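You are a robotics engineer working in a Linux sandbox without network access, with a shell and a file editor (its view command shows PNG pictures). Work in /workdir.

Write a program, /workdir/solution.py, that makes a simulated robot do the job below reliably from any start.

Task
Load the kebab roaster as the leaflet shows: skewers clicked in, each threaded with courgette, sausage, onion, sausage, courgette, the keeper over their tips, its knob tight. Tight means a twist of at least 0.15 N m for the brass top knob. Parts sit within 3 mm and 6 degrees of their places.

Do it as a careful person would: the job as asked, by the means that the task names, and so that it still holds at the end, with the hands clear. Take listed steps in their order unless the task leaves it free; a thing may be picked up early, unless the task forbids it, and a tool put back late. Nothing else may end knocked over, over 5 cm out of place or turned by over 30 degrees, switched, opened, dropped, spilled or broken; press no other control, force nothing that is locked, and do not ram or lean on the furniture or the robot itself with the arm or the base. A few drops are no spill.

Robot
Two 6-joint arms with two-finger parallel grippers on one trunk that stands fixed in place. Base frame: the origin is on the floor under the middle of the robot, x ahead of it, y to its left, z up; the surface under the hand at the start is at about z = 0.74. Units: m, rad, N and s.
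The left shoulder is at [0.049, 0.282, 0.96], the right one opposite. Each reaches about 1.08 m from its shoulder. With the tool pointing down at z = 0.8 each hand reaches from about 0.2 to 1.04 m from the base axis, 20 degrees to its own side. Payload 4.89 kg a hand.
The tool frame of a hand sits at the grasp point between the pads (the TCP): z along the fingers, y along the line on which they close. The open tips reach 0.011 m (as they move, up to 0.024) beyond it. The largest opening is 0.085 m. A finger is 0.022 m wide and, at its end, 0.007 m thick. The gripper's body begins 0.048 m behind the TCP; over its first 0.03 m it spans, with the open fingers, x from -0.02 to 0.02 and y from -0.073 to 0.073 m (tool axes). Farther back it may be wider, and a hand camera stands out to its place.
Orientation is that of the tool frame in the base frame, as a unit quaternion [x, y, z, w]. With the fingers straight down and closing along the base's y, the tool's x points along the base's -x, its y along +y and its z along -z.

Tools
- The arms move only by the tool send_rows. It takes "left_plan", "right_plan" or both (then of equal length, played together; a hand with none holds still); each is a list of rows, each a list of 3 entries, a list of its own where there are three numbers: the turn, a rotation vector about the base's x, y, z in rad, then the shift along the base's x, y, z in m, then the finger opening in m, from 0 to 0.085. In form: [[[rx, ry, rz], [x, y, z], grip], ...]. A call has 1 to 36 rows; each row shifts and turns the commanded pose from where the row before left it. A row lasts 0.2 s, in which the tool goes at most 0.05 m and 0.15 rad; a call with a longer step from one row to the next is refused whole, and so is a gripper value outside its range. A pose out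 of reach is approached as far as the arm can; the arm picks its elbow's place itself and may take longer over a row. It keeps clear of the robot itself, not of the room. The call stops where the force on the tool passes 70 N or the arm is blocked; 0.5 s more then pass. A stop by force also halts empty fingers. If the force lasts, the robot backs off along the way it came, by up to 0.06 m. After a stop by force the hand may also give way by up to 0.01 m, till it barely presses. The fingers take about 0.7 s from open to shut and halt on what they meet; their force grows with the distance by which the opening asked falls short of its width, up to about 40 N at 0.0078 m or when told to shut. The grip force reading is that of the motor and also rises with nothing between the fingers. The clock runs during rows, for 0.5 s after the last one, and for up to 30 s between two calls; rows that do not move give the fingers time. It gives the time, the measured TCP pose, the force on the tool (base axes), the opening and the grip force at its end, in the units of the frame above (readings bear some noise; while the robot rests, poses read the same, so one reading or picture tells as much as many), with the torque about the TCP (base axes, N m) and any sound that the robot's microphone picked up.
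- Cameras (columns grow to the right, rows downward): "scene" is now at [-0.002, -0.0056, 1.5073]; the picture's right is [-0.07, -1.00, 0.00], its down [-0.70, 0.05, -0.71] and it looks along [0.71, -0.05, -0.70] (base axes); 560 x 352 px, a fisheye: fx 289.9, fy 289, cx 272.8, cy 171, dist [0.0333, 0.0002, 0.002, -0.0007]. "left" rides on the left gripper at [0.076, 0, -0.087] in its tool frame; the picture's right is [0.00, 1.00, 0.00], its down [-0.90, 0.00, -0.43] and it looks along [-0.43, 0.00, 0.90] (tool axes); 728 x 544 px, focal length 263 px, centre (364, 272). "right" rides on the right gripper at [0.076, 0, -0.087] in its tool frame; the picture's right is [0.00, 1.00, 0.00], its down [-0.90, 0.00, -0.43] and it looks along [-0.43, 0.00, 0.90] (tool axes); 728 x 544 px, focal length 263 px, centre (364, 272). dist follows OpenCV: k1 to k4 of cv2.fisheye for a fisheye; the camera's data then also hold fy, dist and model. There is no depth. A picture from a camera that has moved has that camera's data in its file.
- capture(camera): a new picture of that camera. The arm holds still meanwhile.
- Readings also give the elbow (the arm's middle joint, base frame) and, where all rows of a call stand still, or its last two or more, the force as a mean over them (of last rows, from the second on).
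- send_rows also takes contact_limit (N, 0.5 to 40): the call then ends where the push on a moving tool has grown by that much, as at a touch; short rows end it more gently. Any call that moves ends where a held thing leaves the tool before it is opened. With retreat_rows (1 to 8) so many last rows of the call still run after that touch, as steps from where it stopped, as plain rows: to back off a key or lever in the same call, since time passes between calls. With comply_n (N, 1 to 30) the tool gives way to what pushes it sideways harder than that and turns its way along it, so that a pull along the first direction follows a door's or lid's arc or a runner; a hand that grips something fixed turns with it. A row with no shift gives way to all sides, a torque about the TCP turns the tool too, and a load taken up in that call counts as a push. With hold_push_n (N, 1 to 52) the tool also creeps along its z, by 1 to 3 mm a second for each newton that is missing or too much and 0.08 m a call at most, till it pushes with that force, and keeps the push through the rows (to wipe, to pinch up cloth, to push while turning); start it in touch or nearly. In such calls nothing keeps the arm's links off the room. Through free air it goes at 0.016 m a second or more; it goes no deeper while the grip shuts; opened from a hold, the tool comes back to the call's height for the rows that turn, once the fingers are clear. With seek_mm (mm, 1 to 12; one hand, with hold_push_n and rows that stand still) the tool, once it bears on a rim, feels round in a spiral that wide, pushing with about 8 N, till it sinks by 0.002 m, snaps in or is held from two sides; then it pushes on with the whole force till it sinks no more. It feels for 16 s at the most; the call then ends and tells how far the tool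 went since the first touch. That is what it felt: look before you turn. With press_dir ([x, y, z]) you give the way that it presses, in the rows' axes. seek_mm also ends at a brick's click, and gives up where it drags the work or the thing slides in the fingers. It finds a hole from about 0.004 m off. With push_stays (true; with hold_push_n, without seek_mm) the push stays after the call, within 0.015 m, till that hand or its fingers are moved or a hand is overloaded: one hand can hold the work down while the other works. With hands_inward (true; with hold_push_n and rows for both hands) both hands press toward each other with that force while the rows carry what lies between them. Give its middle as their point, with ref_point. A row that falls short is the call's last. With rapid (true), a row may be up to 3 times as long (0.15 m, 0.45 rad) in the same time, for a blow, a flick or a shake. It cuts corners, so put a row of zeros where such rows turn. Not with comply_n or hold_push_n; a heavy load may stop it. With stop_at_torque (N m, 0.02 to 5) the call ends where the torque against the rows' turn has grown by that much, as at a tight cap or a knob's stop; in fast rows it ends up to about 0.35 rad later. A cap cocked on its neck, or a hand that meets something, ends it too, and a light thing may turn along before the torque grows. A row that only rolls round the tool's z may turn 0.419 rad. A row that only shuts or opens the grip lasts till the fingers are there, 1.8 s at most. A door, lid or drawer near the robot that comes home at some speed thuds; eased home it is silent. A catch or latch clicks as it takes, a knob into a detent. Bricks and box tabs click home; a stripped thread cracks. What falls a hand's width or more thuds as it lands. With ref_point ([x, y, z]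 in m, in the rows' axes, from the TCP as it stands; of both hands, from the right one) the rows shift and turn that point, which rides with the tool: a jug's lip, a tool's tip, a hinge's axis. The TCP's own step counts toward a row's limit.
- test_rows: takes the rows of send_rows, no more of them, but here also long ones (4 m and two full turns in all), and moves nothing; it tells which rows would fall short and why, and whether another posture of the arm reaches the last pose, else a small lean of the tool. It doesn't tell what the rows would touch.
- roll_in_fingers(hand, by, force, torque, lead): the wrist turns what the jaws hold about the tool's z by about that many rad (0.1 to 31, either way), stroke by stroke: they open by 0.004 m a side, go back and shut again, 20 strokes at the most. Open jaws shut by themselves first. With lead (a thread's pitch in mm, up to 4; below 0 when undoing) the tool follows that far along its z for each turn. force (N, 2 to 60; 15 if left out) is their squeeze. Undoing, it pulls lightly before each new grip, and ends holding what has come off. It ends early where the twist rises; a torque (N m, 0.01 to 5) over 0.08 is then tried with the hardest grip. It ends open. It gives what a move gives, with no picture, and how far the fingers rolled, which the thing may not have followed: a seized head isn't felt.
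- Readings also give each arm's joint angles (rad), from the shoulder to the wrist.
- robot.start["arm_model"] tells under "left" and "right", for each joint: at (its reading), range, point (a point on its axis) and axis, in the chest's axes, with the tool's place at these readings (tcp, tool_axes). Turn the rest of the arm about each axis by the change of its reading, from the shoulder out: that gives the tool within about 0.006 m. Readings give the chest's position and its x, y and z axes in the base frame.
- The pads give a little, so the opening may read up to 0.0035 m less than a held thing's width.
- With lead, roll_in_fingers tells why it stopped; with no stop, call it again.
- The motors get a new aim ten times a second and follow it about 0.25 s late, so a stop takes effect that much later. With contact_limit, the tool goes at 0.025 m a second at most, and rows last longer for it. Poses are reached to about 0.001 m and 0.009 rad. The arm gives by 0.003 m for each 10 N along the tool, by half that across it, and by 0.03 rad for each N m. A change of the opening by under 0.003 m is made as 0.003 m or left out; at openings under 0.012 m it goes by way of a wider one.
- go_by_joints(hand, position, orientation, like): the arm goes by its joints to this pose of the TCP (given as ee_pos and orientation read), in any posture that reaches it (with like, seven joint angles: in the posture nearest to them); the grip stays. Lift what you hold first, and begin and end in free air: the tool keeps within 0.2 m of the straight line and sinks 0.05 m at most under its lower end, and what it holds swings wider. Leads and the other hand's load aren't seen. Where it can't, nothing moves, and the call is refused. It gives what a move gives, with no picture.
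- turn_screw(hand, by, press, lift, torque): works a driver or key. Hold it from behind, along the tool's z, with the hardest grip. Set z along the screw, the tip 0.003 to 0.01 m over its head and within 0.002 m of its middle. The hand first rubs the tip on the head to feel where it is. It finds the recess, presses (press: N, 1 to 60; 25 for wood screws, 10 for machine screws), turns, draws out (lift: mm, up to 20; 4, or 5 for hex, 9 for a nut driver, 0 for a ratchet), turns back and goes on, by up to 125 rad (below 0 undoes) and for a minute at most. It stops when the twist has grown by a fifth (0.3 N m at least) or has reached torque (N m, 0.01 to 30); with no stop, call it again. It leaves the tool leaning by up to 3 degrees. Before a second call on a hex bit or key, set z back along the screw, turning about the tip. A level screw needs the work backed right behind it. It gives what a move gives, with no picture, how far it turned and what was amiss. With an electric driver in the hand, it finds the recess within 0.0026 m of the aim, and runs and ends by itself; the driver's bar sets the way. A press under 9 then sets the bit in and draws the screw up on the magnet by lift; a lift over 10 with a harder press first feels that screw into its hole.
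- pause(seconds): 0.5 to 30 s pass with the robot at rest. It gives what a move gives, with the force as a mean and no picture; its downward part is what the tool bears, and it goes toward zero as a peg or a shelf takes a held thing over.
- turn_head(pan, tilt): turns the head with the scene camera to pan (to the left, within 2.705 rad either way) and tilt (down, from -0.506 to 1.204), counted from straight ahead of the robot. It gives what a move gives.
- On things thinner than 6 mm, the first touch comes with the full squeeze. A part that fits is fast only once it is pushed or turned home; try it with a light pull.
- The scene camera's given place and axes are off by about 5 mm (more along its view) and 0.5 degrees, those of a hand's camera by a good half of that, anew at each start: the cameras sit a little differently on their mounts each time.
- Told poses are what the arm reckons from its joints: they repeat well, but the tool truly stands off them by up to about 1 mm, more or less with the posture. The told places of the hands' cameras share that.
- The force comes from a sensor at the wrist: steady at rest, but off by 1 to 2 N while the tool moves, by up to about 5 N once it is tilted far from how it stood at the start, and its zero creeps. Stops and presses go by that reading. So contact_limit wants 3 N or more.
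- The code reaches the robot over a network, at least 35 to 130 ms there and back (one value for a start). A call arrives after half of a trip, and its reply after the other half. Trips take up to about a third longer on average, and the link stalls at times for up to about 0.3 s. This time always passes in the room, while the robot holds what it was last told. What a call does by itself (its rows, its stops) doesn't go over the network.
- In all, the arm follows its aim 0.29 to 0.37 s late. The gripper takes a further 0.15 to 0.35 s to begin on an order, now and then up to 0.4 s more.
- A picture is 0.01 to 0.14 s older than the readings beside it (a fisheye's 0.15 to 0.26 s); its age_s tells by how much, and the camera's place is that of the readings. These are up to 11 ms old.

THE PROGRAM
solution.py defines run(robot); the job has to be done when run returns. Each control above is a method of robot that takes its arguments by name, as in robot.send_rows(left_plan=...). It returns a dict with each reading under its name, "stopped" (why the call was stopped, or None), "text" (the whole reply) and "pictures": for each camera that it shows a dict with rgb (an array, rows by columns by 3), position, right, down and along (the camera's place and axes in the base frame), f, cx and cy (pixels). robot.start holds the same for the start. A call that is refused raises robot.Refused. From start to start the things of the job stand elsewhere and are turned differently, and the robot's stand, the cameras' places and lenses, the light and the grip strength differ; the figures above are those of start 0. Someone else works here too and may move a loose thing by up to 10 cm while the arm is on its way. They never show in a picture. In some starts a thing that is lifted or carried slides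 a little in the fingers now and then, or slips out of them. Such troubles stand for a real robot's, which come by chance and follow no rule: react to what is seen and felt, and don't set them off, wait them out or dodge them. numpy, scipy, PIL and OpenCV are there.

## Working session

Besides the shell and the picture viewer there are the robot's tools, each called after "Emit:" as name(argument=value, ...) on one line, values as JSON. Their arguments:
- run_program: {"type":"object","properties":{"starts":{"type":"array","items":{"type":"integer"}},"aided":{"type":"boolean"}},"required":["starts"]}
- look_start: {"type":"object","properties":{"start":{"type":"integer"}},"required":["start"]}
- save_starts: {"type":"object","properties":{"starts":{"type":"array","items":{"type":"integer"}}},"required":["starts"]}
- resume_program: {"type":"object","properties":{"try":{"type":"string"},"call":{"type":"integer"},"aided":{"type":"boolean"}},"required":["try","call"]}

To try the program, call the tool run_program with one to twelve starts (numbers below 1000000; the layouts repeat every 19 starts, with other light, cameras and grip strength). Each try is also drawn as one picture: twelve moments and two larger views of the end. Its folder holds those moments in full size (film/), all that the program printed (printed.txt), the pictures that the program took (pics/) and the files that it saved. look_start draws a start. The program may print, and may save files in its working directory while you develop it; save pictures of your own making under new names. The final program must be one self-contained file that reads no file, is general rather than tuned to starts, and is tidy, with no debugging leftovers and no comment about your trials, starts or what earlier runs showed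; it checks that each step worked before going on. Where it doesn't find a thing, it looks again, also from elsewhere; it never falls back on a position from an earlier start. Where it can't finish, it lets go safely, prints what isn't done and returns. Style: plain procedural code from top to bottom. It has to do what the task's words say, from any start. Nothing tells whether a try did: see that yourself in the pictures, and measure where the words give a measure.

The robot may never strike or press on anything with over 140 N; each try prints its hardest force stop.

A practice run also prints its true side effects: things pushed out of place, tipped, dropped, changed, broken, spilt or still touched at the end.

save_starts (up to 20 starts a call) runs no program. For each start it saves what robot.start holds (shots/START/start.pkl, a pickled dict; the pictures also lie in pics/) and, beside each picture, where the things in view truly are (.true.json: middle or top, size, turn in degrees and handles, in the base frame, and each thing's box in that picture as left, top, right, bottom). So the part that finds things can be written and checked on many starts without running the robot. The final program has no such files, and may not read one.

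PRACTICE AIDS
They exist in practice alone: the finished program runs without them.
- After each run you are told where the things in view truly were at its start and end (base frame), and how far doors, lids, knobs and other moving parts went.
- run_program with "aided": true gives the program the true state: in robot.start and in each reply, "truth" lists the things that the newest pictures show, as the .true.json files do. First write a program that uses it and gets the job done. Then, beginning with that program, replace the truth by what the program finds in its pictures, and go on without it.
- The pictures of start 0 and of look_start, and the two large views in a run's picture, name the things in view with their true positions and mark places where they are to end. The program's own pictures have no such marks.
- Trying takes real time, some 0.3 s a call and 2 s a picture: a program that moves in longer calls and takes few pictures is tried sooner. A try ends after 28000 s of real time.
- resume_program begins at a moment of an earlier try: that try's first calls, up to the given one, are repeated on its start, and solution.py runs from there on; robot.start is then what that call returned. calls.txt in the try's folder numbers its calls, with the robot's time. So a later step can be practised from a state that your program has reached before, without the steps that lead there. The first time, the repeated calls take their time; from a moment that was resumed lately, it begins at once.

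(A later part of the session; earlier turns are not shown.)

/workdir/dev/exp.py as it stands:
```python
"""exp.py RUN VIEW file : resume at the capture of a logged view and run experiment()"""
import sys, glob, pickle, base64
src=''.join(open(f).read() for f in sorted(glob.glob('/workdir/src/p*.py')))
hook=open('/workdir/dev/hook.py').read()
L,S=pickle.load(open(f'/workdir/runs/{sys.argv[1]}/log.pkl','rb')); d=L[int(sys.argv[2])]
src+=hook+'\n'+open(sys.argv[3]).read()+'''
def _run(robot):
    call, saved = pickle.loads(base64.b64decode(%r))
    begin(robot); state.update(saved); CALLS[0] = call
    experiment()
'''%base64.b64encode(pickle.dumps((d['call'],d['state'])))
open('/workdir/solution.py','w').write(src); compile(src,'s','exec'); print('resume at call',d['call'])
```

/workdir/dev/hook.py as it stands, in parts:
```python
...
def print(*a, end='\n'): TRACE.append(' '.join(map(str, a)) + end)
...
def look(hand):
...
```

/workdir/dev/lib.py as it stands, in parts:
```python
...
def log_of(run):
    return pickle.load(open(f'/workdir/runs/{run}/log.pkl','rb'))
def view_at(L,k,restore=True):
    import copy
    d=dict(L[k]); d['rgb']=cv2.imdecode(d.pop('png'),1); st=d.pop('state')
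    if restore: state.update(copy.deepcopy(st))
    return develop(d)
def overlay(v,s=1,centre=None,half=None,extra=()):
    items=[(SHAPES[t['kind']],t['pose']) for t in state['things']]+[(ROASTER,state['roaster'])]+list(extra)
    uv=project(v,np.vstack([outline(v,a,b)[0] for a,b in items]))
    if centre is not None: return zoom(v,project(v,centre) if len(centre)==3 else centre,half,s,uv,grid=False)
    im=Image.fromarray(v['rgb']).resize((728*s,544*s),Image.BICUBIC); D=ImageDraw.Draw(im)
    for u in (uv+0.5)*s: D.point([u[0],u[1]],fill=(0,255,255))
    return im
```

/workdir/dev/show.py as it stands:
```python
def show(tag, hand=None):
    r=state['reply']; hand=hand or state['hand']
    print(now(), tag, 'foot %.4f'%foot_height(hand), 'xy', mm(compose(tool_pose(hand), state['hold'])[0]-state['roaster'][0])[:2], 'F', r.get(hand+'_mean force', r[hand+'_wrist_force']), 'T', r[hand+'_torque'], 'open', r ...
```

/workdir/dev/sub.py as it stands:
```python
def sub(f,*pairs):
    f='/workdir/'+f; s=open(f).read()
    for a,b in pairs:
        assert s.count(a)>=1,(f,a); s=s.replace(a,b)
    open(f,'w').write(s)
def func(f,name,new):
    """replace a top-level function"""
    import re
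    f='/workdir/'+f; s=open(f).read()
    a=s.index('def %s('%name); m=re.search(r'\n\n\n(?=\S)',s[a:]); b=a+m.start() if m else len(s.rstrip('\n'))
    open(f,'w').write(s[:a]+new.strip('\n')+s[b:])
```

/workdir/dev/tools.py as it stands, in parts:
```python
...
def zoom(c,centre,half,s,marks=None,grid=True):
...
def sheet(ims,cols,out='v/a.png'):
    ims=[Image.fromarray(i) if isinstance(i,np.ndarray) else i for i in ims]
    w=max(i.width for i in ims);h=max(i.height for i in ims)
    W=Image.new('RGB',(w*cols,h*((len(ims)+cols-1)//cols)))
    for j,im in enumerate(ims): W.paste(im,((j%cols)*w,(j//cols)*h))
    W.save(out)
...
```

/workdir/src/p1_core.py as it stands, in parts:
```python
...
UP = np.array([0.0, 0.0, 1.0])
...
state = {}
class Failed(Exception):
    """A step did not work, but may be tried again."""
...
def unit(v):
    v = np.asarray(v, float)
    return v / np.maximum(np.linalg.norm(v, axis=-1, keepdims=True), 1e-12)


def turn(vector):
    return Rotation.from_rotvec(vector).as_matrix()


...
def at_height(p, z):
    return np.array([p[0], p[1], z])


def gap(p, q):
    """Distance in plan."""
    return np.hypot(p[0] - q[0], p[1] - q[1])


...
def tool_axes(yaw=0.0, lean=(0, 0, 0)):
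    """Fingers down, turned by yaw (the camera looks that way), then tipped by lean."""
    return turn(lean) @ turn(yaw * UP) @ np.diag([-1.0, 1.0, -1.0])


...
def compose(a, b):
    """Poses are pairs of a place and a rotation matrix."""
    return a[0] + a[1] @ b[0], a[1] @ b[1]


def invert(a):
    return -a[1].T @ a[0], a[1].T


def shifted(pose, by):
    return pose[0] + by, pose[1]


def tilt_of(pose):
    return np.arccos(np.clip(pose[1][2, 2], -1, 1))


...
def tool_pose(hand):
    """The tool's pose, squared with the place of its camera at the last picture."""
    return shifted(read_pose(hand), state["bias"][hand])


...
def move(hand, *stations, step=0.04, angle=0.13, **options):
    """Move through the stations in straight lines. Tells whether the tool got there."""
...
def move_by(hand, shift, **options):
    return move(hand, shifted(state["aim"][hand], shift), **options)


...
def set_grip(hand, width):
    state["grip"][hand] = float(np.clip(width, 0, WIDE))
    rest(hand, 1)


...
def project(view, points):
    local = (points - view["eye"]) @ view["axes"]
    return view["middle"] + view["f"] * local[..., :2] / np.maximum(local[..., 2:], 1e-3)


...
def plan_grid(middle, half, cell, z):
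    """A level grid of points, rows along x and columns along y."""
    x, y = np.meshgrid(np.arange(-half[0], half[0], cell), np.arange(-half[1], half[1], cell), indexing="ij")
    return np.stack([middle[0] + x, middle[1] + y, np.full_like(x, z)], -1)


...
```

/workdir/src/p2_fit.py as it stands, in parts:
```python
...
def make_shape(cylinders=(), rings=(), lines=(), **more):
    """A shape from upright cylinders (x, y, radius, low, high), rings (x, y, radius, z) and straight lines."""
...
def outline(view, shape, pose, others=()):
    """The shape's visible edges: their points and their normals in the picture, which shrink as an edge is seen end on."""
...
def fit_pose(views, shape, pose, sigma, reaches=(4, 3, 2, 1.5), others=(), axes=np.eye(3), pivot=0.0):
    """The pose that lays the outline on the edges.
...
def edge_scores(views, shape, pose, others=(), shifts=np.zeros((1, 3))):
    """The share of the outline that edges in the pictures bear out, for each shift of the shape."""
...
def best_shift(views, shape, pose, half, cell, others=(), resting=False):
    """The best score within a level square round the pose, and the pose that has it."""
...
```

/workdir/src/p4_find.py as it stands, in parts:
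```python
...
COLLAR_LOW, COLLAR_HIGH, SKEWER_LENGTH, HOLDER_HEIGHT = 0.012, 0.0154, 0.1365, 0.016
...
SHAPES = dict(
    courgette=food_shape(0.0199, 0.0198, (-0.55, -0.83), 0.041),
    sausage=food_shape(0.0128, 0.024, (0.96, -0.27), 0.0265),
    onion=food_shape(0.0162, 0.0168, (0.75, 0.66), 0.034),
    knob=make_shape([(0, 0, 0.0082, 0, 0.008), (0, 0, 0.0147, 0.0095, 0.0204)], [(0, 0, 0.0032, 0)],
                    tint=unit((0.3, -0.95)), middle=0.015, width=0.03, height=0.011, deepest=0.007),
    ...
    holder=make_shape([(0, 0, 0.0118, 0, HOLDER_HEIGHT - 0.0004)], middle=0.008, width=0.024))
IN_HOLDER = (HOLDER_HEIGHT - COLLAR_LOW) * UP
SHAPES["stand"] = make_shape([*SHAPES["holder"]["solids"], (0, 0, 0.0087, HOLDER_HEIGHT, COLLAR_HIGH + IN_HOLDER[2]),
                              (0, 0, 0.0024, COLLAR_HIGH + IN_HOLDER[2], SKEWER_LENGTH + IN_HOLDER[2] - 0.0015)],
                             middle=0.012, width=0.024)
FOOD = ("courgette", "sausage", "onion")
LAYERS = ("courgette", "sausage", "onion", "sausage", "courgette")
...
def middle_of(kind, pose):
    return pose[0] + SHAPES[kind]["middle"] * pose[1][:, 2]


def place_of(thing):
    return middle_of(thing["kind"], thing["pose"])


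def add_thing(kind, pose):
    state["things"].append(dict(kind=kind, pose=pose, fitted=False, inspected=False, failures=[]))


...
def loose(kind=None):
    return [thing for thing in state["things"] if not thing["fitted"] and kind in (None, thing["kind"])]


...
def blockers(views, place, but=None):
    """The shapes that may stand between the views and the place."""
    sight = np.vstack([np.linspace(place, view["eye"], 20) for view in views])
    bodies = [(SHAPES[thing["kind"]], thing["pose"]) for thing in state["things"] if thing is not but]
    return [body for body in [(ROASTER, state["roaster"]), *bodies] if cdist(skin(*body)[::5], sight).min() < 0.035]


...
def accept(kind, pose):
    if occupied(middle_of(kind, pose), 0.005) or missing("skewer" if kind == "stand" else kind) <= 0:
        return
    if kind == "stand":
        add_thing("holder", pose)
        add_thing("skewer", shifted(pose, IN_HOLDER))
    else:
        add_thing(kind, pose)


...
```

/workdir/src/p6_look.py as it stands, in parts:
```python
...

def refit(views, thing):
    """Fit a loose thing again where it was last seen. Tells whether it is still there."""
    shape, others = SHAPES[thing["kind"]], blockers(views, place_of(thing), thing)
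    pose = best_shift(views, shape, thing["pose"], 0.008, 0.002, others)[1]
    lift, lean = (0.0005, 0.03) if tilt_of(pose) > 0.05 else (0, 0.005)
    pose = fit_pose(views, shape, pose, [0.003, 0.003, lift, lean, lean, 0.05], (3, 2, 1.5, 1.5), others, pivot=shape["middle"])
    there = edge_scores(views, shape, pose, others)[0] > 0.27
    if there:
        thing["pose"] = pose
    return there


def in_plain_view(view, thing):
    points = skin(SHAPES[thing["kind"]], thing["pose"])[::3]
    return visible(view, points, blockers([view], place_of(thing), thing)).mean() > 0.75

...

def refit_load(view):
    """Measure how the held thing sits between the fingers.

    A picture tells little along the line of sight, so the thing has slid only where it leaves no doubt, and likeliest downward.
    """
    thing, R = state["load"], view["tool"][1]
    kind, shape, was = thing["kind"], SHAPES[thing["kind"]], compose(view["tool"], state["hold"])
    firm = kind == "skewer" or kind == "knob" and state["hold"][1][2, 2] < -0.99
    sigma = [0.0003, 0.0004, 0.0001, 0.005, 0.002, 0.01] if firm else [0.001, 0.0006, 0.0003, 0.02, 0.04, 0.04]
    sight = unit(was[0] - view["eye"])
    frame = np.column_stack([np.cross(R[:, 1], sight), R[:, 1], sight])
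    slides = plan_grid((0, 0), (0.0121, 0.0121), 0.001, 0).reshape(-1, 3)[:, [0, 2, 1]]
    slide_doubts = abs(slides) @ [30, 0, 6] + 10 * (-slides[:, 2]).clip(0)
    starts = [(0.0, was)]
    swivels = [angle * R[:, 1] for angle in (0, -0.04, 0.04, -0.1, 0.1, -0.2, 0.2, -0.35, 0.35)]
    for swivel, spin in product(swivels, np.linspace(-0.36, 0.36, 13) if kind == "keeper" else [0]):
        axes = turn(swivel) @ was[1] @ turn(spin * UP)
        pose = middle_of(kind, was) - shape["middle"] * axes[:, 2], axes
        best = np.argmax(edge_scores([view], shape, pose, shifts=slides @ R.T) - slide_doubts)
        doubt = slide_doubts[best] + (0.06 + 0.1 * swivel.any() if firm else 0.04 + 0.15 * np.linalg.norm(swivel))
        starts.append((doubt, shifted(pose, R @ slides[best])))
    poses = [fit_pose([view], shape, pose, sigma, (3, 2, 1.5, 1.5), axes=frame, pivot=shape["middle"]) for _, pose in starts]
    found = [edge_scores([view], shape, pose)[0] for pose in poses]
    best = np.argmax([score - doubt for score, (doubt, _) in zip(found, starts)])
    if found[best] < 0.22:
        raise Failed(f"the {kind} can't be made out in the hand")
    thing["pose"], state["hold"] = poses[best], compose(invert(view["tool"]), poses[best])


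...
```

```bash
cd /workdir && sed -n 84,96p runs/023_start41/calls.txt; ls runs/023_start41/film runs/023_start37/film runs/023_start32/film | tr '\n' ' '; cat > dev/t56.py <<'E'
from lib import *
for run,k in (('023_start32',21),('023_start37',25),('023_start41',25)):
    L,S=log_of(run)
    for j in (k,k+1):
        v=view_at(L,j); hand=v['hand']
        print(run,j,'aim',state['aim'][hand][0],'read',v['read'][0],'tool',v['tool'][0],'open',v['opening'],state['grip'])
    print([(t['kind'],t['fitted'],(t['pose'][0]-state['roaster'][0]).round(3).tolist()) for t in state['things'] if t['kind'] in('skewer','holder')])
E
python3 dev/t56.py
```

```text
84 171.0 s send_rows
85 175.6 s send_rows
86 175.7 s capture
87 176.8 s send_rows
88 177.8 s send_rows
89 181.6 s send_rows
90 181.8 s capture
91 183.4 s send_rows
92 184.9 s send_rows
93 188.5 s send_rows
94 188.6 s capture
95 190.2 s send_rows
96 193.0 s send_rows
runs/023_start32/film: 00_0s.png 01_7s.png 02_19s.png 03_36s.png 04_48s.png 05_62s.png 06_71s.png 07_101s.png 08_113s.png 09_128s.png 10_143s.png 11_156s.png  runs/023_start37/film: 00_0s.png 01_7s.png 02_18s.png 03_41s.png 04_53s.png 05_70s.png 06_109s.png 07_125s.png 08_142s.png 09_169s.png 10_192s.png 11_207s.png  runs/023_start41/film: 00_0s.png 01_13s.png 02_28s.png 03_49s.png 04_63s.png 05_106s.png 06_121s.png 07_146s.png 08_164s.png 09_195s.png 10_243s.png 11_325s.png 023_start32 21 aim [0.77   0.03   0.8517] read [0.7697 0.0301 0.8514] tool [0.7699 0.0301 0.8517] open 0.0248 {'left': 0.085, 'right': 0.0248}
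023_start32 22 aim [ 0.8041 -0.0768  0.8899] read [ 0.8041 -0.0768  0.8899] tool [ 0.8044 -0.0767  0.8907] open 0.0048 {'left': 0.085, 'right': 0.0}
[('holder', False, [-0.009, 0.15, 0.0]), ('skewer', False, [-0.01, 0.149, 0.004]), ('holder', False, [0.056, 0.15, 0.0]), ('skewer', False, [0.056, 0.15, 0.004]), ('holder', False, [0.056, -0.151, 0.0]), ('skewer', True, [0.024, -0.042, 0.012])]
023_start37 25 aim [0.735  0.0803 0.8513] read [0.7349 0.0811 0.8506] tool [0.7351 0.0806 0.8513] open 0.025 {'left': 0.0248, 'right': 0.0148}
023_start37 26 aim [ 0.6323 -0.07    0.893 ] read [ 0.6323 -0.07    0.893 ] tool [ 0.6318 -0.0704  0.8937] open 0.0047 {'left': 0.0, 'right': 0.0148}
[('holder', False, [0.054, -0.151, -0.0]), ('skewer', True, [0.024, -0.042, 0.012]), ('holder', False, [0.056, 0.15, 0.0]), ('skewer', False, [0.055, 0.15, 0.004]), ('holder', False, [-0.01, 0.15, 0.0]), ('skewer', True, [0.024, 0.041, 0.012])]
023_start41 25 aim [0.7366 0.0309 0.8521] read [0.7362 0.0295 0.8515] tool [0.735  0.0295 0.8513] open 0.0248 {'left': 0.085, 'right': 0.0248}
023_start41 26 aim [ 0.6321 -0.1206  0.8898] read [ 0.6321 -0.1206  0.8898] tool [ 0.6312 -0.1208  0.8899] open 0.0052 {'left': 0.085, 'right': 0.0}
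[('holder', False, [0.055, -0.15, -0.0]), ('skewer', True, [0.024, -0.041, 0.012]), ('holder', False, [0.054, 0.15, -0.0]), ('skewer', False, [0.054, 0.149, 0.004]), ('holder', False, [-0.011, 0.15, 0.0]), ('skewer', True, [0.024, 0.042, 0.012])]
```

```bash
cd /workdir && cat dev/show.py > dev/e9.py; cat >> dev/e9.py <<'E'
def experiment():
    hand=state['hand']
    thing=min(loose('skewer'),key=lambda t:gap(t['pose'][0],tool_pose(hand)[0]))
    hold=compose(invert(tool_pose(hand)),thing['pose'])
    set_grip(hand,0)
    state['load'],state['hold']=thing,hold; show('gripped')
    move_by(hand,0.0387*UP,step=0.025); show('lifted'); look(hand)
    for p,yaw in (([-0.0029,0.1277,0.8904],6),([0.0039,0.1063,0.9058],12),([0.0107,0.085,0.9058],18),([0.0176,0.0636,0.9058],24),([0.0244,0.0423,0.8904],30)):
        move(hand,(at_height(state['roaster'][0],0)+p,tool_axes(np.radians(yaw)))); show('moved'); look(hand)
E
python3 dev/exp.py 023_start32 21 dev/e9.py
```

```text
resume at call 67
```

Emit:
resume_program(try="023_start32", call=67)

```text
start 32: the program ran to its end; ended at 141 s after 13 calls; force stops 0; side effects: roaster skewer1 is still touched; picture: runs/024_start32/film.png
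truly, at the start (base frame, m): courgette round middle [0.587, 0.265, 0.762], turned 109.0 degrees; courgette round middle [0.894, 0.218, 0.762], turned -62.0 degrees; courgette round middle [0.576, 0.057, 0.762], turned -13.0 degrees; sausage chunk middle [0.808, -0.476, 0.764], turned -29.0 degrees; sausage chunk middle [0.655, -0.3, 0.764], turned -73.0 degrees; sausage chunk middle [0.775, -0.573, 0.753], turned 180.0 degrees; red onion round middle [0.631, -0.372, 0.76], turned -19.0 degrees; red onion round middle [0.638, -0.242, 0.76], turned 21.0 degrees; red onion round middle [0.675, 0.163, 0.76], turned 120.0 degrees; sausage chunk middle [0.635, -0.565, 0.752], turned -60.0 degrees; sausage chunk middle [0.803, -0.415, 0.764], turned 159.0 degrees; sausage chunk middle [0.651, -0.124, 0.764], turned 151.0 degrees; courgette round middle [0.886, 0.073, 0.762], turned -112.0 degrees; courgette round middle [0.711, 0.084, 0.762], turned 43.0 degrees; courgette round middle [0.726, 0.014, 0.762], turned -4.0 degrees; three-armed keeper middle [0.808, 0.17, 0.759], turned -90.0 degrees
truly, at the end (base frame, m): courgette round middle [0.596, 0.239, 0.762], turned 109.0 degrees; courgette round middle [0.902, 0.19, 0.762], turned -62.0 degrees; courgette round middle [0.583, 0.031, 0.762], turned -13.0 degrees; sausage chunk middle [0.811, -0.504, 0.764], turned -29.0 degrees; sausage chunk middle [0.659, -0.327, 0.764], turned -73.0 degrees; red onion round middle [0.635, -0.398, 0.76], turned -20.0 degrees; red onion round middle [0.643, -0.268, 0.76], turned 21.0 degrees; red onion round middle [0.683, 0.136, 0.76], turned 120.0 degrees; sausage chunk middle [0.806, -0.443, 0.764], turned 159.0 degrees; sausage chunk middle [0.657, -0.151, 0.764],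 turned 150.0 degrees; courgette round middle [0.893, 0.045, 0.762], turned -112.0 degrees; courgette round middle [0.718, 0.057, 0.762], turned 42.0 degrees; courgette round middle [0.733, -0.013, 0.762], turned -5.0 degrees; three-armed keeper middle [0.816, 0.142, 0.759], turned -90.0 degrees; skewer middle [0.842, 0.002, 0.824], turned -90.0 degrees; skewer middle [0.812, -0.071, 0.828], turned -37.0 degrees
[ 80   141s v5] END cpu 1
```

```bash
cd /workdir && cut -c1-200 runs/024_start32/trace.txt; cat > dev/t57.py <<'E'
from lib import *
L,S=log_of('024_start32'); ims=[]
for k in range(6):
    v=view_at(L,k)
    state['load']['pose']=compose(v['tool'],state['hold'])
    ims.append(overlay(v,2,(364,290),130))
sheet(ims,3)
E
python3 dev/t57.py
```

```text
[ 68   134s v-1] gripped foot 0.0044 xy [ -9.7 149.4] F [0.03, -0.05, 0.25] T [0.04, 0.0, 0.01] open 0.0048 yaw -0 []
[ 69   136s v-1] lifted foot 0.0429 xy [ -9.6 149. ] F [0.7, 0.3, -0.3] T [-0.02, 0.03, 0.0] open 0.0048 yaw -0 []
[ 71   137s v0] moved foot 0.0438 xy [ -4.4 139. ] F [-2.3, 16.9, -1.3] T [1.1, 0.02, -0.07] open 0.0064 yaw 6 []
[ 73   138s v1] moved foot 0.0586 xy [ 6.7 95.3] F [0.5, 0.6, -0.1] T [-0.09, 0.06, 0.0] open 0.0048 yaw 12 []
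[ 75   139s v2] moved foot 0.0604 xy [11.  84.6] F [0.3, 0.0, -0.2] T [0.0, 0.03, -0.01] open 0.0048 yaw 18 []
[ 77   140s v3] moved foot 0.0598 xy [18.4 63. ] F [0.3, -0.1, -0.1] T [0.04, 0.03, 0.0] open 0.0048 yaw 24 []
[ 79   141s v4] moved foot 0.0444 xy [24.8 43.8] F [0.4, 2.2, 0.5] T [0.19, -0.01, 0.03] open 0.0048 yaw 30 []
[ 80   141s v5] END cpu 1
```

View /workdir/v/a.png

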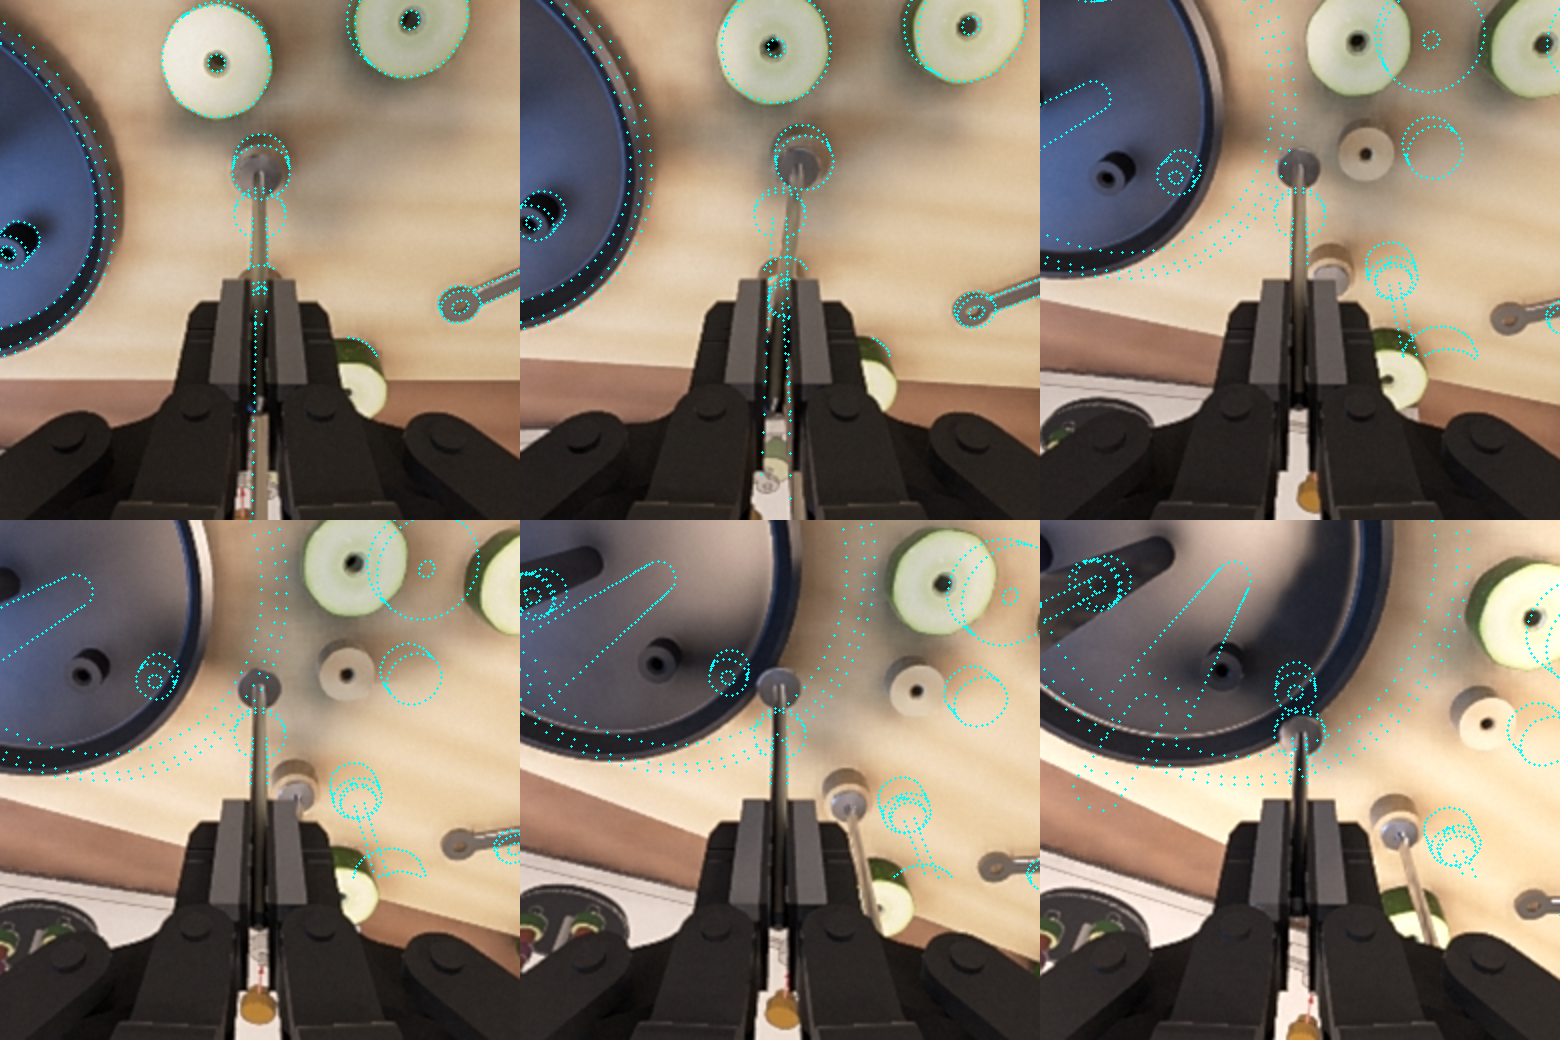

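```bash
cd /workdir && python3 - <<'E'
import sys; sys.path.insert(0,'dev')
from sub import *
func('src/p6_look.py','refit_load','''
def slid_poses(view, kind, was, firm):
    """Where a held thing may have slid and swivelled to between the pads, each pose with a doubt. Sliding down is likeliest."""
    shape, R, found = SHAPES[kind], view["tool"][1], []
    slides = plan_grid((0, 0), (0.0121, 0.0121), 0.001, 0).reshape(-1, 3)[:, [0, 2, 1]]
    slide_doubts = abs(slides) @ [30, 0, 6] + 10 * (-slides[:, 2]).clip(0)
    swivels = (0, -0.04, 0.04, -0.1, 0.1, -0.2, 0.2, -0.35, 0.35)
    for swivel, spin in product(swivels, np.linspace(-0.36, 0.36, 13) if kind == "keeper" else [0]):
        axes = turn(swivel * R[:, 1]) @ was[1] @ turn(spin * UP)
        pose = middle_of(kind, was) - shape["middle"] * axes[:, 2], axes
        best = np.argmax(edge_scores([view], shape, pose, shifts=slides @ R.T) - slide_doubts)
        doubt = slide_doubts[best] + (0.06 + 0.1 * (swivel != 0) if firm else 0.04 + 0.15 * abs(swivel))
        found.append((doubt, shifted(pose, R @ slides[best])))
    return found


def run_down_poses(view, was):
    """The same for a skewer, which can run down through the pads as far as its tip."""
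    p, R = view["tool"]
    gripped = (p + 0.012 * R[:, 2] - was[0]) @ was[1][:, 2]
    found = []
    for swivel, height in product(np.arange(-0.6, 0.6, 0.015), np.arange(gripped - 0.004, SKEWER_LENGTH + 0.01, 0.002)):
        axes = turn(swivel * R[:, 1]) @ was[1]
        found.append((0.05 + 0.1 * abs(swivel), (was[0] + gripped * was[1][:, 2] - height * axes[:, 2], axes)))
    return sorted(found, key=lambda t: t[0] - edge_scores([view], SHAPES["skewer"], t[1])[0])[:10]


def refit_load(view):
    """Measure how the held thing sits between the fingers.

    A picture tells little along the line of sight, so the thing has slid only where it leaves no doubt.
    """
    thing, R = state["load"], view["tool"][1]
    kind, shape, was = thing["kind"], SHAPES[thing["kind"]], compose(view["tool"], state["hold"])
    firm = kind == "skewer" or kind == "knob" and state["hold"][1][2, 2] < -0.99
    sigma = [0.0003, 0.0004, 0.0001, 0.005, 0.002, 0.01] if firm else [0.001, 0.0006, 0.0003, 0.02, 0.04, 0.04]
    sight = unit(was[0] - view["eye"])
    frame = np.column_stack([np.cross(R[:, 1], sight), R[:, 1], sight])
    starts = [(0.0, was), *(run_down_poses(view, was) if kind == "skewer" else slid_poses(view, kind, was, firm))]
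    poses = [fit_pose([view], shape, pose, sigma, (3, 2, 1.5, 1.5), axes=frame, pivot=shape["middle"]) for _, pose in starts]
    found = [edge_scores([view], shape, pose)[0] for pose in poses]
    best = np.argmax([score - doubt for score, (doubt, _) in zip(found, starts)])
    if found[best] < 0.22:
        raise Failed(f"the {kind} can't be made out in the hand")
    thing["pose"], state["hold"] = poses[best], compose(invert(view["tool"]), poses[best])
''')
E
cat > dev/t58.py <<'E'
from lib import *
ims=[]
for run,ks in (('024_start32',(0,2,3,4,5)),('023_start32',(18,22,23)),('023_start37',(22,26,27)),('023_start41',(22,26,27))):
    L,S=log_of(run)
    for k in ks:
        v=view_at(L,k); m=state['hold']; t0=time.time()
        was=compose(v['tool'],m); c=run_down_poses(v,was)
        try: refit_load(v)
        except Failed as e: print(e)
        h=state['hold']
        print(run,k,'plain %.2f'%edge_scores([v],SHAPES['skewer'],was)[0],'best %.2f'%edge_scores([v],SHAPES['skewer'],state['load']['pose'])[0],'foot',1000*(h[0]-m[0]),np.degrees(Rotation.from_matrix(h[1]@m[1].T).as_rotvec()).round(1),'%.1fs'%(time.time()-t0), [int(1000*(compose(invert(v['tool']),p)[0]-m[0])[2]) for d,p in c])
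        ims.append(zoom(v,(364,335),125,2,project(v,outline(v,SHAPES['skewer'],state['load']['pose'])[0]),grid=False).crop((195,0,305,500)))
sheet(ims,14)
E
python3 dev/t58.py
```

```text
024_start32 0 plain 0.03 best 0.36 foot [17.02   -0.5271  2.3828] [ 0.3 11.2 -0.3] 2.7s [-4, -2, -2, 2, 2, 4, 0, 0, -6, 4]
024_start32 2 plain 0.08 best 0.51 foot [-6.5161 -0.3605 61.8787] [ 0.3 -2.6 -0.2] 2.7s [61, 49, 31, 33, 48, 51, 46, 55, 31, 47]
024_start32 3 plain 0.04 best 0.51 foot [-1.9567 -0.0995 50.0268] [ 0.2 -0.8 -0.1] 2.6s [49, 31, 46, 35, 61, 44, 55, 47, 40, 51]
024_start32 4 plain 0.03 best 0.48 foot [ 6.7827 -0.3265 31.7724] [ 0.3  3.4 -0.2] 2.7s [31, 33, 48, 35, 43, 31, 46, 53, 51, 39]
024_start32 5 plain 0.14 best 0.43 foot [-17.6744   0.4792  32.6359] [-0.1 -8.6  0.1] 2.8s [32, 26, 24, 30, 28, 32, 36, 21, 34, 23]
023_start32 18 plain 0.46 best 0.46 foot [-0.1077 -0.0924 -0.0517] [ 0. -0. -0.] 2.7s [0, 1, 3, -2, -4, -4, 5, -2, 3, 0]
023_start32 22 plain 0.06 best 0.44 foot [-25.0407   0.7566  33.3272] [ -0.4 -12.    0.1] 2.6s [33, 27, 38, 25, 40, 35, 42, 31, 29, 46]
023_start32 23 plain 0.06 best 0.39 foot [-28.3776   0.4708  30.4758] [ -0.2 -13.8   0.1] 2.7s [23, 28, 30, 21, 26, 32, 35, 34, 41, 45]
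023_start37 22 plain 0.49 best 0.49 foot [-0.0173 -0.1725 -0.0199] [ 0. -0. -0.] 2.7s [-2, 0, 1, -4, 3, 3, 5, 1, -4, -2]
023_start37 26 plain 0.24 best 0.35 foot [-11.3285   0.2881  25.4376] [-0.1 -6.   0.1] 2.6s [25, 31, 27, 9, 13, 15, 21, 11, 17, 13]
023_start37 27 plain 0.07 best 0.36 foot [ 8.0066 -0.2365 19.7375] [ 0.1  4.3 -0.1] 2.7s [19, 19, 23, 17, 31, 27, 35, 33, 25, 23]
023_start41 22 plain 0.46 best 0.46 foot [-0.014  -0.3274  0.003 ] [ 0.1 -0.  -0.1] 2.6s [0, 2, -2, -4, -4, 3, 5, -1, 4, 5]
023_start41 26 plain 0.08 best 0.48 foot [20.7797  2.0739 40.2797] [-0.7  9.4  0.6] 2.6s [59, 61, 61, 57, 39, 56, 59, 40, 52, 33]
023_start41 27 plain 0.17 best 0.35 foot [-31.6704   0.0293 -10.5148] [  0.  -23.2   0. ] 2.7s [-10, -10, 19, 19, -7, 21, 23, 19, 19, 23]
```

View /workdir/v/a.png

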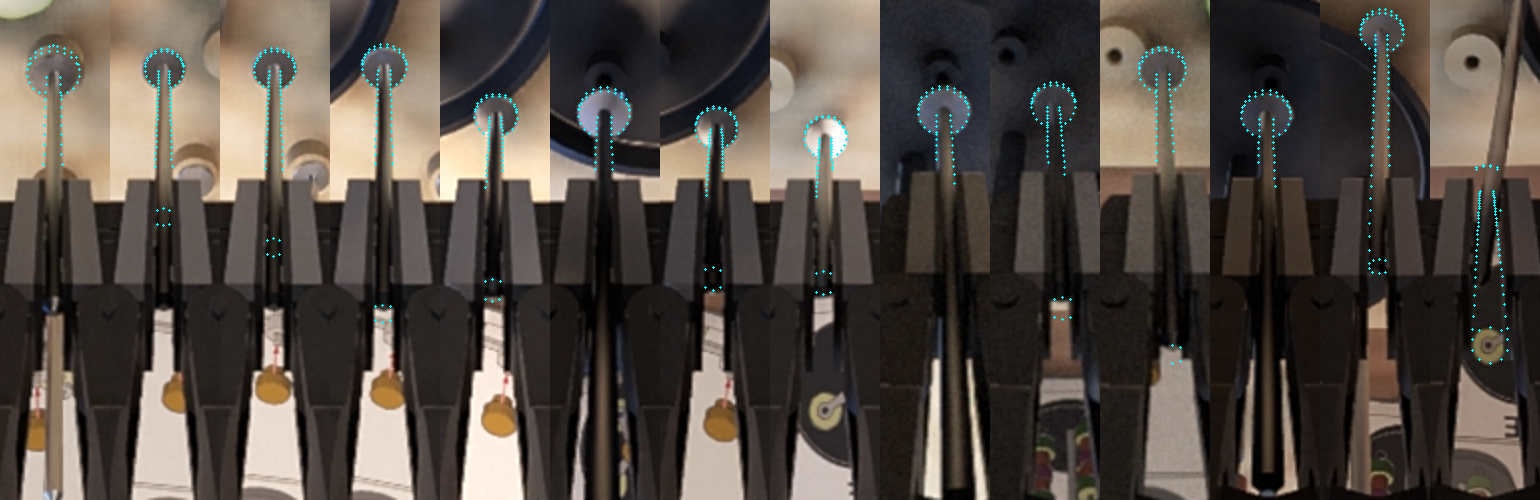

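```bash
cd /workdir && cat > dev/t59.py <<'E'
from lib import *
import os
shape=SHAPES['skewer']
def free_fit(v,pose):
    R=v['tool'][1]; sight=unit(pose[0]-v['eye']); frame=np.column_stack([np.cross(R[:,1],sight),R[:,1],sight])
    return fit_pose([v],shape,pose,[0.002,0.001,0.03,0.005,0.002,0.01],(3,2,1.5,1.5,1.5),axes=frame,pivot=0.014)
E=[]
for run in sorted(r for r in os.listdir('runs') if r[:3] in('021','023')):
    L,S=log_of(run); row=[]
    for k in range(16,30):
        if k>=len(L) or 'line_up' not in L[k]['tag'] or not L[k]['state']['load'] or L[k]['state']['load']['kind']!='skewer': continue
        v=view_at(L,k); was=compose(v['tool'],state['hold']); sight=unit(was[0]+0.014*UP-v['eye'])
        if edge_scores([v],shape,was)[0]<0.3: continue
        row+=[1000*(free_fit(v,shifted(was,d*sight))[0]-was[0])@sight for d in (-0.015,0.015)]
    print(run,np.round(row))
L,S=log_of('024_start32')
for k in (2,3,4):
    v=view_at(L,k); refit_load(v); p=free_fit(v,state['load']['pose']); print(1000*(compose(invert(v['tool']),p)[0]-L[k]['state']['hold'][0]))
E
python3 dev/t59.py
```

```text
021_start21 [-5. -4. -5. -4. -9. 11.]
021_start22 [-4. 15. -5. 13. -3.  6.]
021_start24 [-7. -2. -4. -4. -7. 12.]
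021_start25 [-9.  4. -7. 11. -6. -6.]
021_start26 [-5. -4. -6. 12.]
021_start28 [-8. 13. -3.  1. -5. -4.]
021_start29 [-8. 15. -6. 13. -6. -5.]
021_start42 [-8. -2. -8. -7. -8.  1.]
023_start30 [-10.   7. -13.  15.  -8.  15.]
023_start31 [-6. 12. -5. 13.]
023_start32 [-8. 13.]
023_start34 [-5. -1. -3. 14. -7. 14.]
023_start35 [-10.  13.  -4.  14.  -7.  -5.]
023_start36 [-9. 13. -4. 13. -8. 13.]
023_start37 [-8. -7. -8. -7.]
023_start38 [ -5.  -5. -12.  12.  -8.  12.]
023_start39 [-11. -11.  -7.  -6.  -9.  -8.]
023_start40 [-7. 13. -7. -6.]
023_start41 [-10.   0.  -6.  -4.]
023_start61 [-8. -8. -5. -4. -4. -4.]
[-5.4155 -0.5772 59.3689]
[-0.7614 -0.1791 46.9606]
[ 5.8854 -0.4926 33.3742]
```

```bash
cd /workdir && python3 - <<'E'
import sys; sys.path.insert(0,'dev')
from sub import *
func('src/p6_look.py','run_down_poses','''
def run_down_poses(view, was):
    """The same for a skewer that stands on the board, having run down through the pads."""
    gripped, found = was[0] + gripped_height(state["hold"]) * was[1][:, 2], []
    for swivel in np.arange(-0.6, 0.6, 0.01):
        axes = turn(swivel * view["tool"][1][:, 1]) @ was[1]
        found.append((0.1 * abs(swivel), (gripped - (gripped[2] - state["board"][0][2]) / axes[2, 2] * axes[:, 2], axes)))
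    return sorted(found, key=lambda t: t[0] - edge_scores([view], SHAPES["skewer"], t[1])[0])[:8]
''')
func('src/p6_look.py','refit_load','''
def refit_load(view, standing=False):
    """Measure how the held thing sits between the fingers.

    A picture tells little along the line of sight, so a thing has slid only where it leaves no doubt;
    how far a skewer has slid, it tells only when that is standing on the board.
    """
    thing, R = state["load"], view["tool"][1]
    kind, shape, was = thing["kind"], SHAPES[thing["kind"]], compose(view["tool"], state["hold"])
    firm = kind == "skewer" or kind == "knob" and state["hold"][1][2, 2] < -0.99
    sigma = [0.0003, 0.0004, 0.0001, 0.005, 0.002, 0.01] if firm else [0.001, 0.0006, 0.0003, 0.02, 0.04, 0.04]
    sight = unit(was[0] - view["eye"])
    frame = np.column_stack([np.cross(R[:, 1], sight), R[:, 1], sight])
    starts = run_down_poses(view, was) if standing else [(0.0, was)]
    if kind != "skewer":
        starts += slid_poses(view, kind, was, firm)
    poses = [fit_pose([view], shape, pose, sigma, (3, 2, 1.5, 1.5), axes=frame, pivot=shape["middle"]) for _, pose in starts]
    found = [edge_scores([view], shape, pose)[0] for pose in poses]
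    best = np.argmax([score - doubt for score, (doubt, _) in zip(found, starts)])
    if found[best] < 0.22:
        raise Failed(f"the {kind} can't be made out in the hand")
    thing["pose"], state["hold"] = poses[best], compose(invert(view["tool"]), poses[best])
''')
E
cat > dev/t60.py <<'E'
from lib import *
import os
out=[]
for run in sorted(r for r in os.listdir('runs') if r[:3] in('020','021','023','024')):
    L,S=log_of(run); row=[]
    for k in range(0,34):
        if k>=len(L) or not L[k]['state']['load'] or L[k]['state']['load']['kind']!='skewer': continue
        v=view_at(L,k); m=state['hold']
        try: refit_load(v); row.append('%.2f'%edge_scores([v],SHAPES['skewer'],state['load']['pose'])[0]+('(%.1f)'%(1000*np.linalg.norm(m[0]-state['hold'][0])) if np.linalg.norm(m[0]-state['hold'][0])>0.0008 else ''))
        except Failed: row.append('x')
    out.append(run[4:]+':'+' '.join(row))
print(' | '.join(out))
E
python3 dev/t60.py; grep -h 'roaster 0' runs/02[013]_*/trace.txt | sed 's/.*roaster //' | cut -c1-4 | sort | awk '{a[NR]=$1} END{print a[1],a[2],a[3],a[5],a[10],a[20],a[int(NR/2)],NR}'
```

```text
start20:0.49 0.45 0.46 | start23:0.50 0.49 0.43 | start27:0.49 0.50 0.42 | start33:0.48 0.45 0.39 | start21:0.51 0.51 0.39 | start22:0.48 0.44 0.43 | start24:0.38 0.52 0.45 | start25:0.36 0.49 0.44 | start26:0.30 0.49 0.41 | start28:0.46 0.46 0.46 | start29:0.39 0.48 0.47 | start42:0.46 0.44 0.42 | start30:0.42 0.31 0.42 | start31:0.30 0.54 0.45 | start32:0.46 x x x x x x x | start34:0.42 0.51 0.48 | start35:0.40 0.50 0.48 | start36:0.35 0.51 0.49 | start37:0.42 0.49 0.23 x x x x x x | start38:0.48 0.35 0.42 | start39:0.36 0.51 0.49 | start40:0.48 0.37(0.9) 0.45 | start41:0.42 0.46 x x x | start61:x 0.50 0.49 0.51 | start32:x x x x x x
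0.06 0.60 0.63 0.63 0.66 0.68 0.81 479
```

```bash
cd /workdir && python3 dev/tr.py 023_start61 39 66; cat > dev/t61.py <<'E'
from lib import *
ims=[]
for run,ks in (('023_start61',(17,18,19,20)),('021_start26',(18,)),('023_start31',(18,)),('023_start30',(22,)),('023_start36',(18,)),('023_start38',(22,))):
    L,S=log_of(run)
    for k in ks:
        v=view_at(L,k)
        if not state['load']: continue
        was=compose(v['tool'],state['hold'])
        ims.append(zoom(v,(364,290),45,4,project(v,outline(v,SHAPES['skewer'],was)[0]),grid=False).crop((80,0,280,360)))
sheet(ims,8)
E
python3 dev/t61.py
```

```text
[ 39 69s v15] found missing {}
[ 39 69s v15] roaster [ 0.8295 -0.0699 0.7516] offset [-0.2 0.6 -1. ]
[ 39 69s v15] CARRY skewer 3 cpu 20
[ 39 69s v15] pick right (0.8842 -0.2208 0.8519 yaw 0 lean 0) tilt 0 play 0.02
[ 41 92s v16] refit skewer [ 0.887 -0.22 0.852] True edge 0.33 moved [2.4 0.6 0. ]
[ 45 97s v17] refit skewer [ 0.88 -0.22 0.852] True edge 0.42 moved [-6.7 0.1 -0. ]
[ 47 100s v17] held open 0.0048 grip 27.2 F [ 0.2 -0.8 -0.3]
[ 50 103s v18] load edge 0.53 slid [-1.1 -0.1 -1.1] turned [ 0.1 -2.3 -0. ] | roaster 0.83 [-0.1 0.1]
[ 55 108s v19] load edge 0.52 slid [-0.1 -0.1 -0. ] turned [ 0. -0. -0.] | roaster 0.83 [-0.1 0.3]
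 [ 59] send_rows {'contact_limit': 5} row 1: CONTACT [] z 0.8607 F [-0.4, -0.1, 0.1]
[ 59 114s v19] lowered (0.8523 -0.1106 0.8614 yaw -30 lean 2) foot 0.0142 F [-0.4 -0.1 0.1]
 [ 60] send_rows {'hold_push_n': 50, 'press_dir': [0, 0, -1]} None ['heard: snap'] z 0.8553 F [-19.3, -5.2, 50.0]
[ 65 123s v20] in place skewer True 0.52
[ 65 123s v20] CARRY skewer 2 cpu 23
[ 65 123s v20] pick left (0.8200 0.0803 0.8522 yaw 0 lean 8) tilt 0 play 0.02
```

View /workdir/v/a.png

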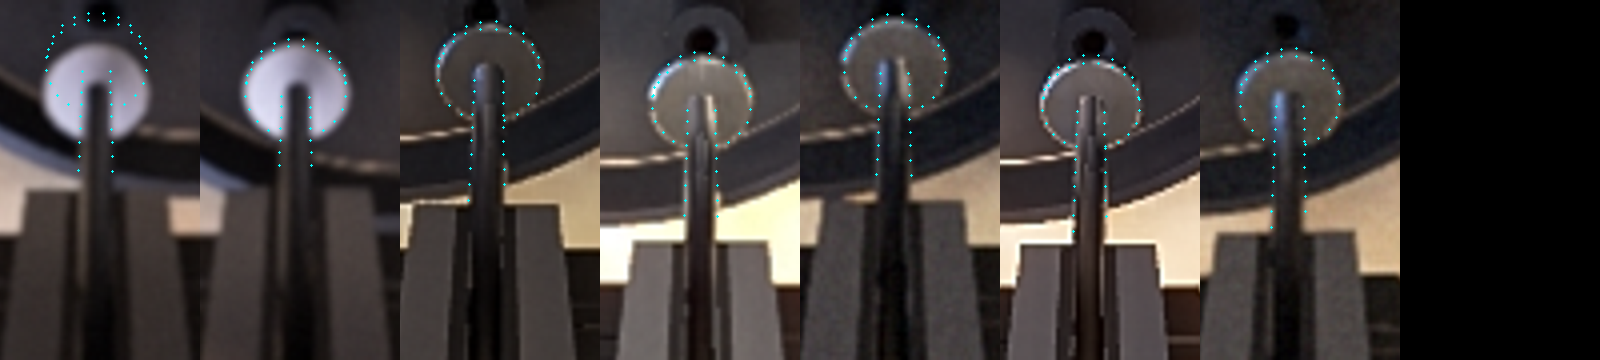

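```bash
cd /workdir && python3 - <<'E'
import sys; sys.path.insert(0,'dev')
from sub import *
func('src/p6_look.py','run_down_poses','''
def gripped_height(hold):
    """How far above its foot the pads have a skewer."""
    return ([0, 0, 0.012] - hold[0]) @ hold[1][:, 2]


def swung_poses(view, was, standing):
    """The same for a skewer. If it is standing on the board, it may also have run down through the pads."""
    length, found = gripped_height(state["hold"]), []
    pivot = was[0] + length * was[1][:, 2]
    for swivel in 0.01 * (np.arange(-60, 61) if standing else np.arange(-7, 8)):
        axes = turn(swivel * view["tool"][1][:, 1]) @ was[1]
        if standing:
            length = (pivot[2] - state["board"][0][2]) / axes[2, 2]
        found.append((0.06 * (swivel != 0) + 0.1 * abs(swivel), (pivot - length * axes[:, 2], axes)))
    return sorted(found, key=lambda t: t[0] - edge_scores([view], SHAPES["skewer"], t[1])[0])[:8]
''')
sub('src/p6_look.py',('''    starts = run_down_poses(view, was) if standing else [(0.0, was)]
    if kind != "skewer":
        starts += slid_poses(view, kind, was, firm)
''','''    starts = swung_poses(view, was, standing) if kind == "skewer" else [(0.0, was), *slid_poses(view, kind, was, firm)]
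'''),('found[best] < 0.22','found[best] < 0.25'))
func('src/p6_look.py','refit','''
def refit(views, thing):
    """Fit a loose thing again where it was last seen, a skewer together with its holder. Tells whether it is still there."""
    shape, pose, others = SHAPES[thing["kind"]], thing["pose"], blockers(views, place_of(thing), thing)
    in_holder = thing["kind"] == "skewer" and any(gap(holder["pose"][0], pose[0]) < 0.008 for holder in loose("holder"))
    if in_holder:
        shape = SHAPES["stand"]
    pose = best_shift(views, shape, pose, 0.008, 0.002, others)[1]
    lift, lean = (0.0005, 0.03) if tilt_of(pose) > 0.05 else (0, 0.005)
    pose = fit_pose(views, shape, pose, [0.003, 0.003, lift, lean, lean, 0.05], (3, 2, 1.5, 1.5), others, pivot=shape["middle"])
    there = edge_scores(views, shape, pose, others)[0] > 0.27
    if there:
        thing["pose"] = pose
    return there
''')
sub('src/p4_find.py',('''IN_HOLDER = (HOLDER_HEIGHT - COLLAR_LOW) * UP
SHAPES["stand"] = make_shape([*SHAPES["holder"]["solids"], (0, 0, 0.0087, HOLDER_HEIGHT, COLLAR_HIGH + IN_HOLDER[2]),
                              (0, 0, 0.0024, COLLAR_HIGH + IN_HOLDER[2], SKEWER_LENGTH + IN_HOLDER[2] - 0.0015)],
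                             middle=0.012, width=0.024)
''','''
# A skewer in its holder, with the skewer's pose.
IN_HOLDER = HOLDER_HEIGHT - COLLAR_LOW
SHAPES["stand"] = make_shape([(0, 0, 0.0118, -IN_HOLDER, COLLAR_LOW - 0.0004), (0, 0, 0.0087, COLLAR_LOW, COLLAR_HIGH),
                              (0, 0, 0.0024, COLLAR_HIGH, SKEWER_LENGTH - 0.0015)], middle=0.008, width=0.024)
'''),('''        add_thing("holder", pose)
        add_thing("skewer", shifted(pose, IN_HOLDER))
''','''        add_thing("holder", shifted(pose, -IN_HOLDER * UP))
        add_thing("skewer", pose)
'''))
E
cat > dev/t62.py <<'E'
from lib import *
import os
for run in sorted(r for r in os.listdir('runs') if r[:3] in('021','023')):
    L,S=log_of(run); row=[]
    for k in range(16,28):
        if k>=len(L) or 'look<pick_up' not in 'look<'+L[k]['tag'] or not L[k]['tag'].startswith('pick_up'): continue
        v=view_at(L,k)
        if not loose('skewer'): continue
        t=min(loose('skewer'),key=lambda t:gap(t['pose'][0],v['tool'][0]))
        if gap(t['pose'][0],v['tool'][0])>0.02: continue
        t['pose']=[u for u in L[16]['state']['things'] if u['kind']=='skewer' and gap(u['pose'][0],t['pose'][0])<0.02][0]['pose']
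        p0=t['pose'][0]; ok=refit([v],t)
        row.append('%s%.2f'%(np.round(1000*(t['pose'][0]-p0)[:2]).astype(int).tolist(),edge_scores([v],SHAPES['stand'],t['pose'],blockers([v],place_of(t),t))[0]))
    print(run[4:],' '.join(row))
E
python3 dev/t62.py
```

```text
start21 [0, 0]0.31 [0, 0]0.53 [0, 0]0.43 [-1, 0]0.56 [0, 0]0.34 [-1, 0]0.44
start22 [0, 0]0.47 [-1, 0]0.62 [0, 0]0.39 [0, 0]0.55 [1, 0]0.52 [0, 0]0.54
start24 [0, 0]0.40 [0, 0]0.56 [0, 0]0.43 [0, 0]0.49 [0, 0]0.41 [0, 0]0.51
start25 [0, 0]0.38 [0, 0]0.56 [0, 0]0.37 [0, 0]0.50 [0, 0]0.40 [-1, 0]0.57
start26 [-1, 0]0.40 [-1, 0]0.62 [0, 0]0.36 [0, 0]0.56 [1, 0]0.49 [0, 0]0.57
start28 [-1, 0]0.40 [-1, 0]0.48 [0, 0]0.33 [0, 0]0.55 [0, 0]0.38 [0, 0]0.46
start29 [0, 0]0.44 [0, 0]0.58 [0, 0]0.40 [0, 0]0.51 [0, 0]0.44 [-1, 0]0.59
start42 [0, 1]0.45 [0, 1]0.59 [0, 0]0.36 [0, 0]0.51 [0, 0]0.42 [-1, 0]0.52
start30 [-1, 0]0.37 [0, 0]0.50 [0, 0]0.36 [0, 0]0.46 [0, 0]0.35 [0, 0]0.46
start31 [0, 0]0.36 [0, 0]0.56 [0, 0]0.41 [-1, 0]0.52 [0, 0]0.44 [0, 0]0.54
start32 [0, 0]0.38 [-1, 0]0.53 [0, 0]0.38 [-1, -1]0.57
start34 [-1, 0]0.37 [-1, 0]0.49 [1, -1]0.38 [0, -1]0.56 [0, -2]0.38 [-1, -1]0.56
start35 [0, 0]0.44 [-1, 0]0.49 [-1, 0]0.34 [-1, 0]0.54 [0, 0]0.38 [-1, 0]0.47
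start36 [0, 0]0.40 [0, 0]0.65 [0, 0]0.46 [0, 0]0.58 [0, 0]0.39 [0, 0]0.52
start37 [0, 1]0.38 [0, 1]0.45 [-1, 0]0.33 [-1, 0]0.45 [-1, 0]0.36 [-1, 0]0.43
start38 [0, 0]0.43 [-1, 0]0.53 [0, 0]0.35 [0, 0]0.48 [0, 0]0.37 [-1, 0]0.42
start39 [0, 0]0.36 [0, 0]0.47 [0, 0]0.35 [0, 0]0.48 [0, -1]0.41 [0, 0]0.46
start40 [0, 0]0.31 [0, 0]0.46 [-1, 0]0.37 [-1, 0]0.43 [0, 0]0.47 [-1, 0]0.57
start41 [-1, 0]0.38 [-1, 0]0.51 [1, 0]0.38 [0, 0]0.53 [0, -1]0.46 [0, -1]0.47
start61 [0, 0]0.38 [0, 1]0.41 [0, 0]0.42 [-1, 0]0.53 [-1, 0]0.41 [-1, 0]0.56
```

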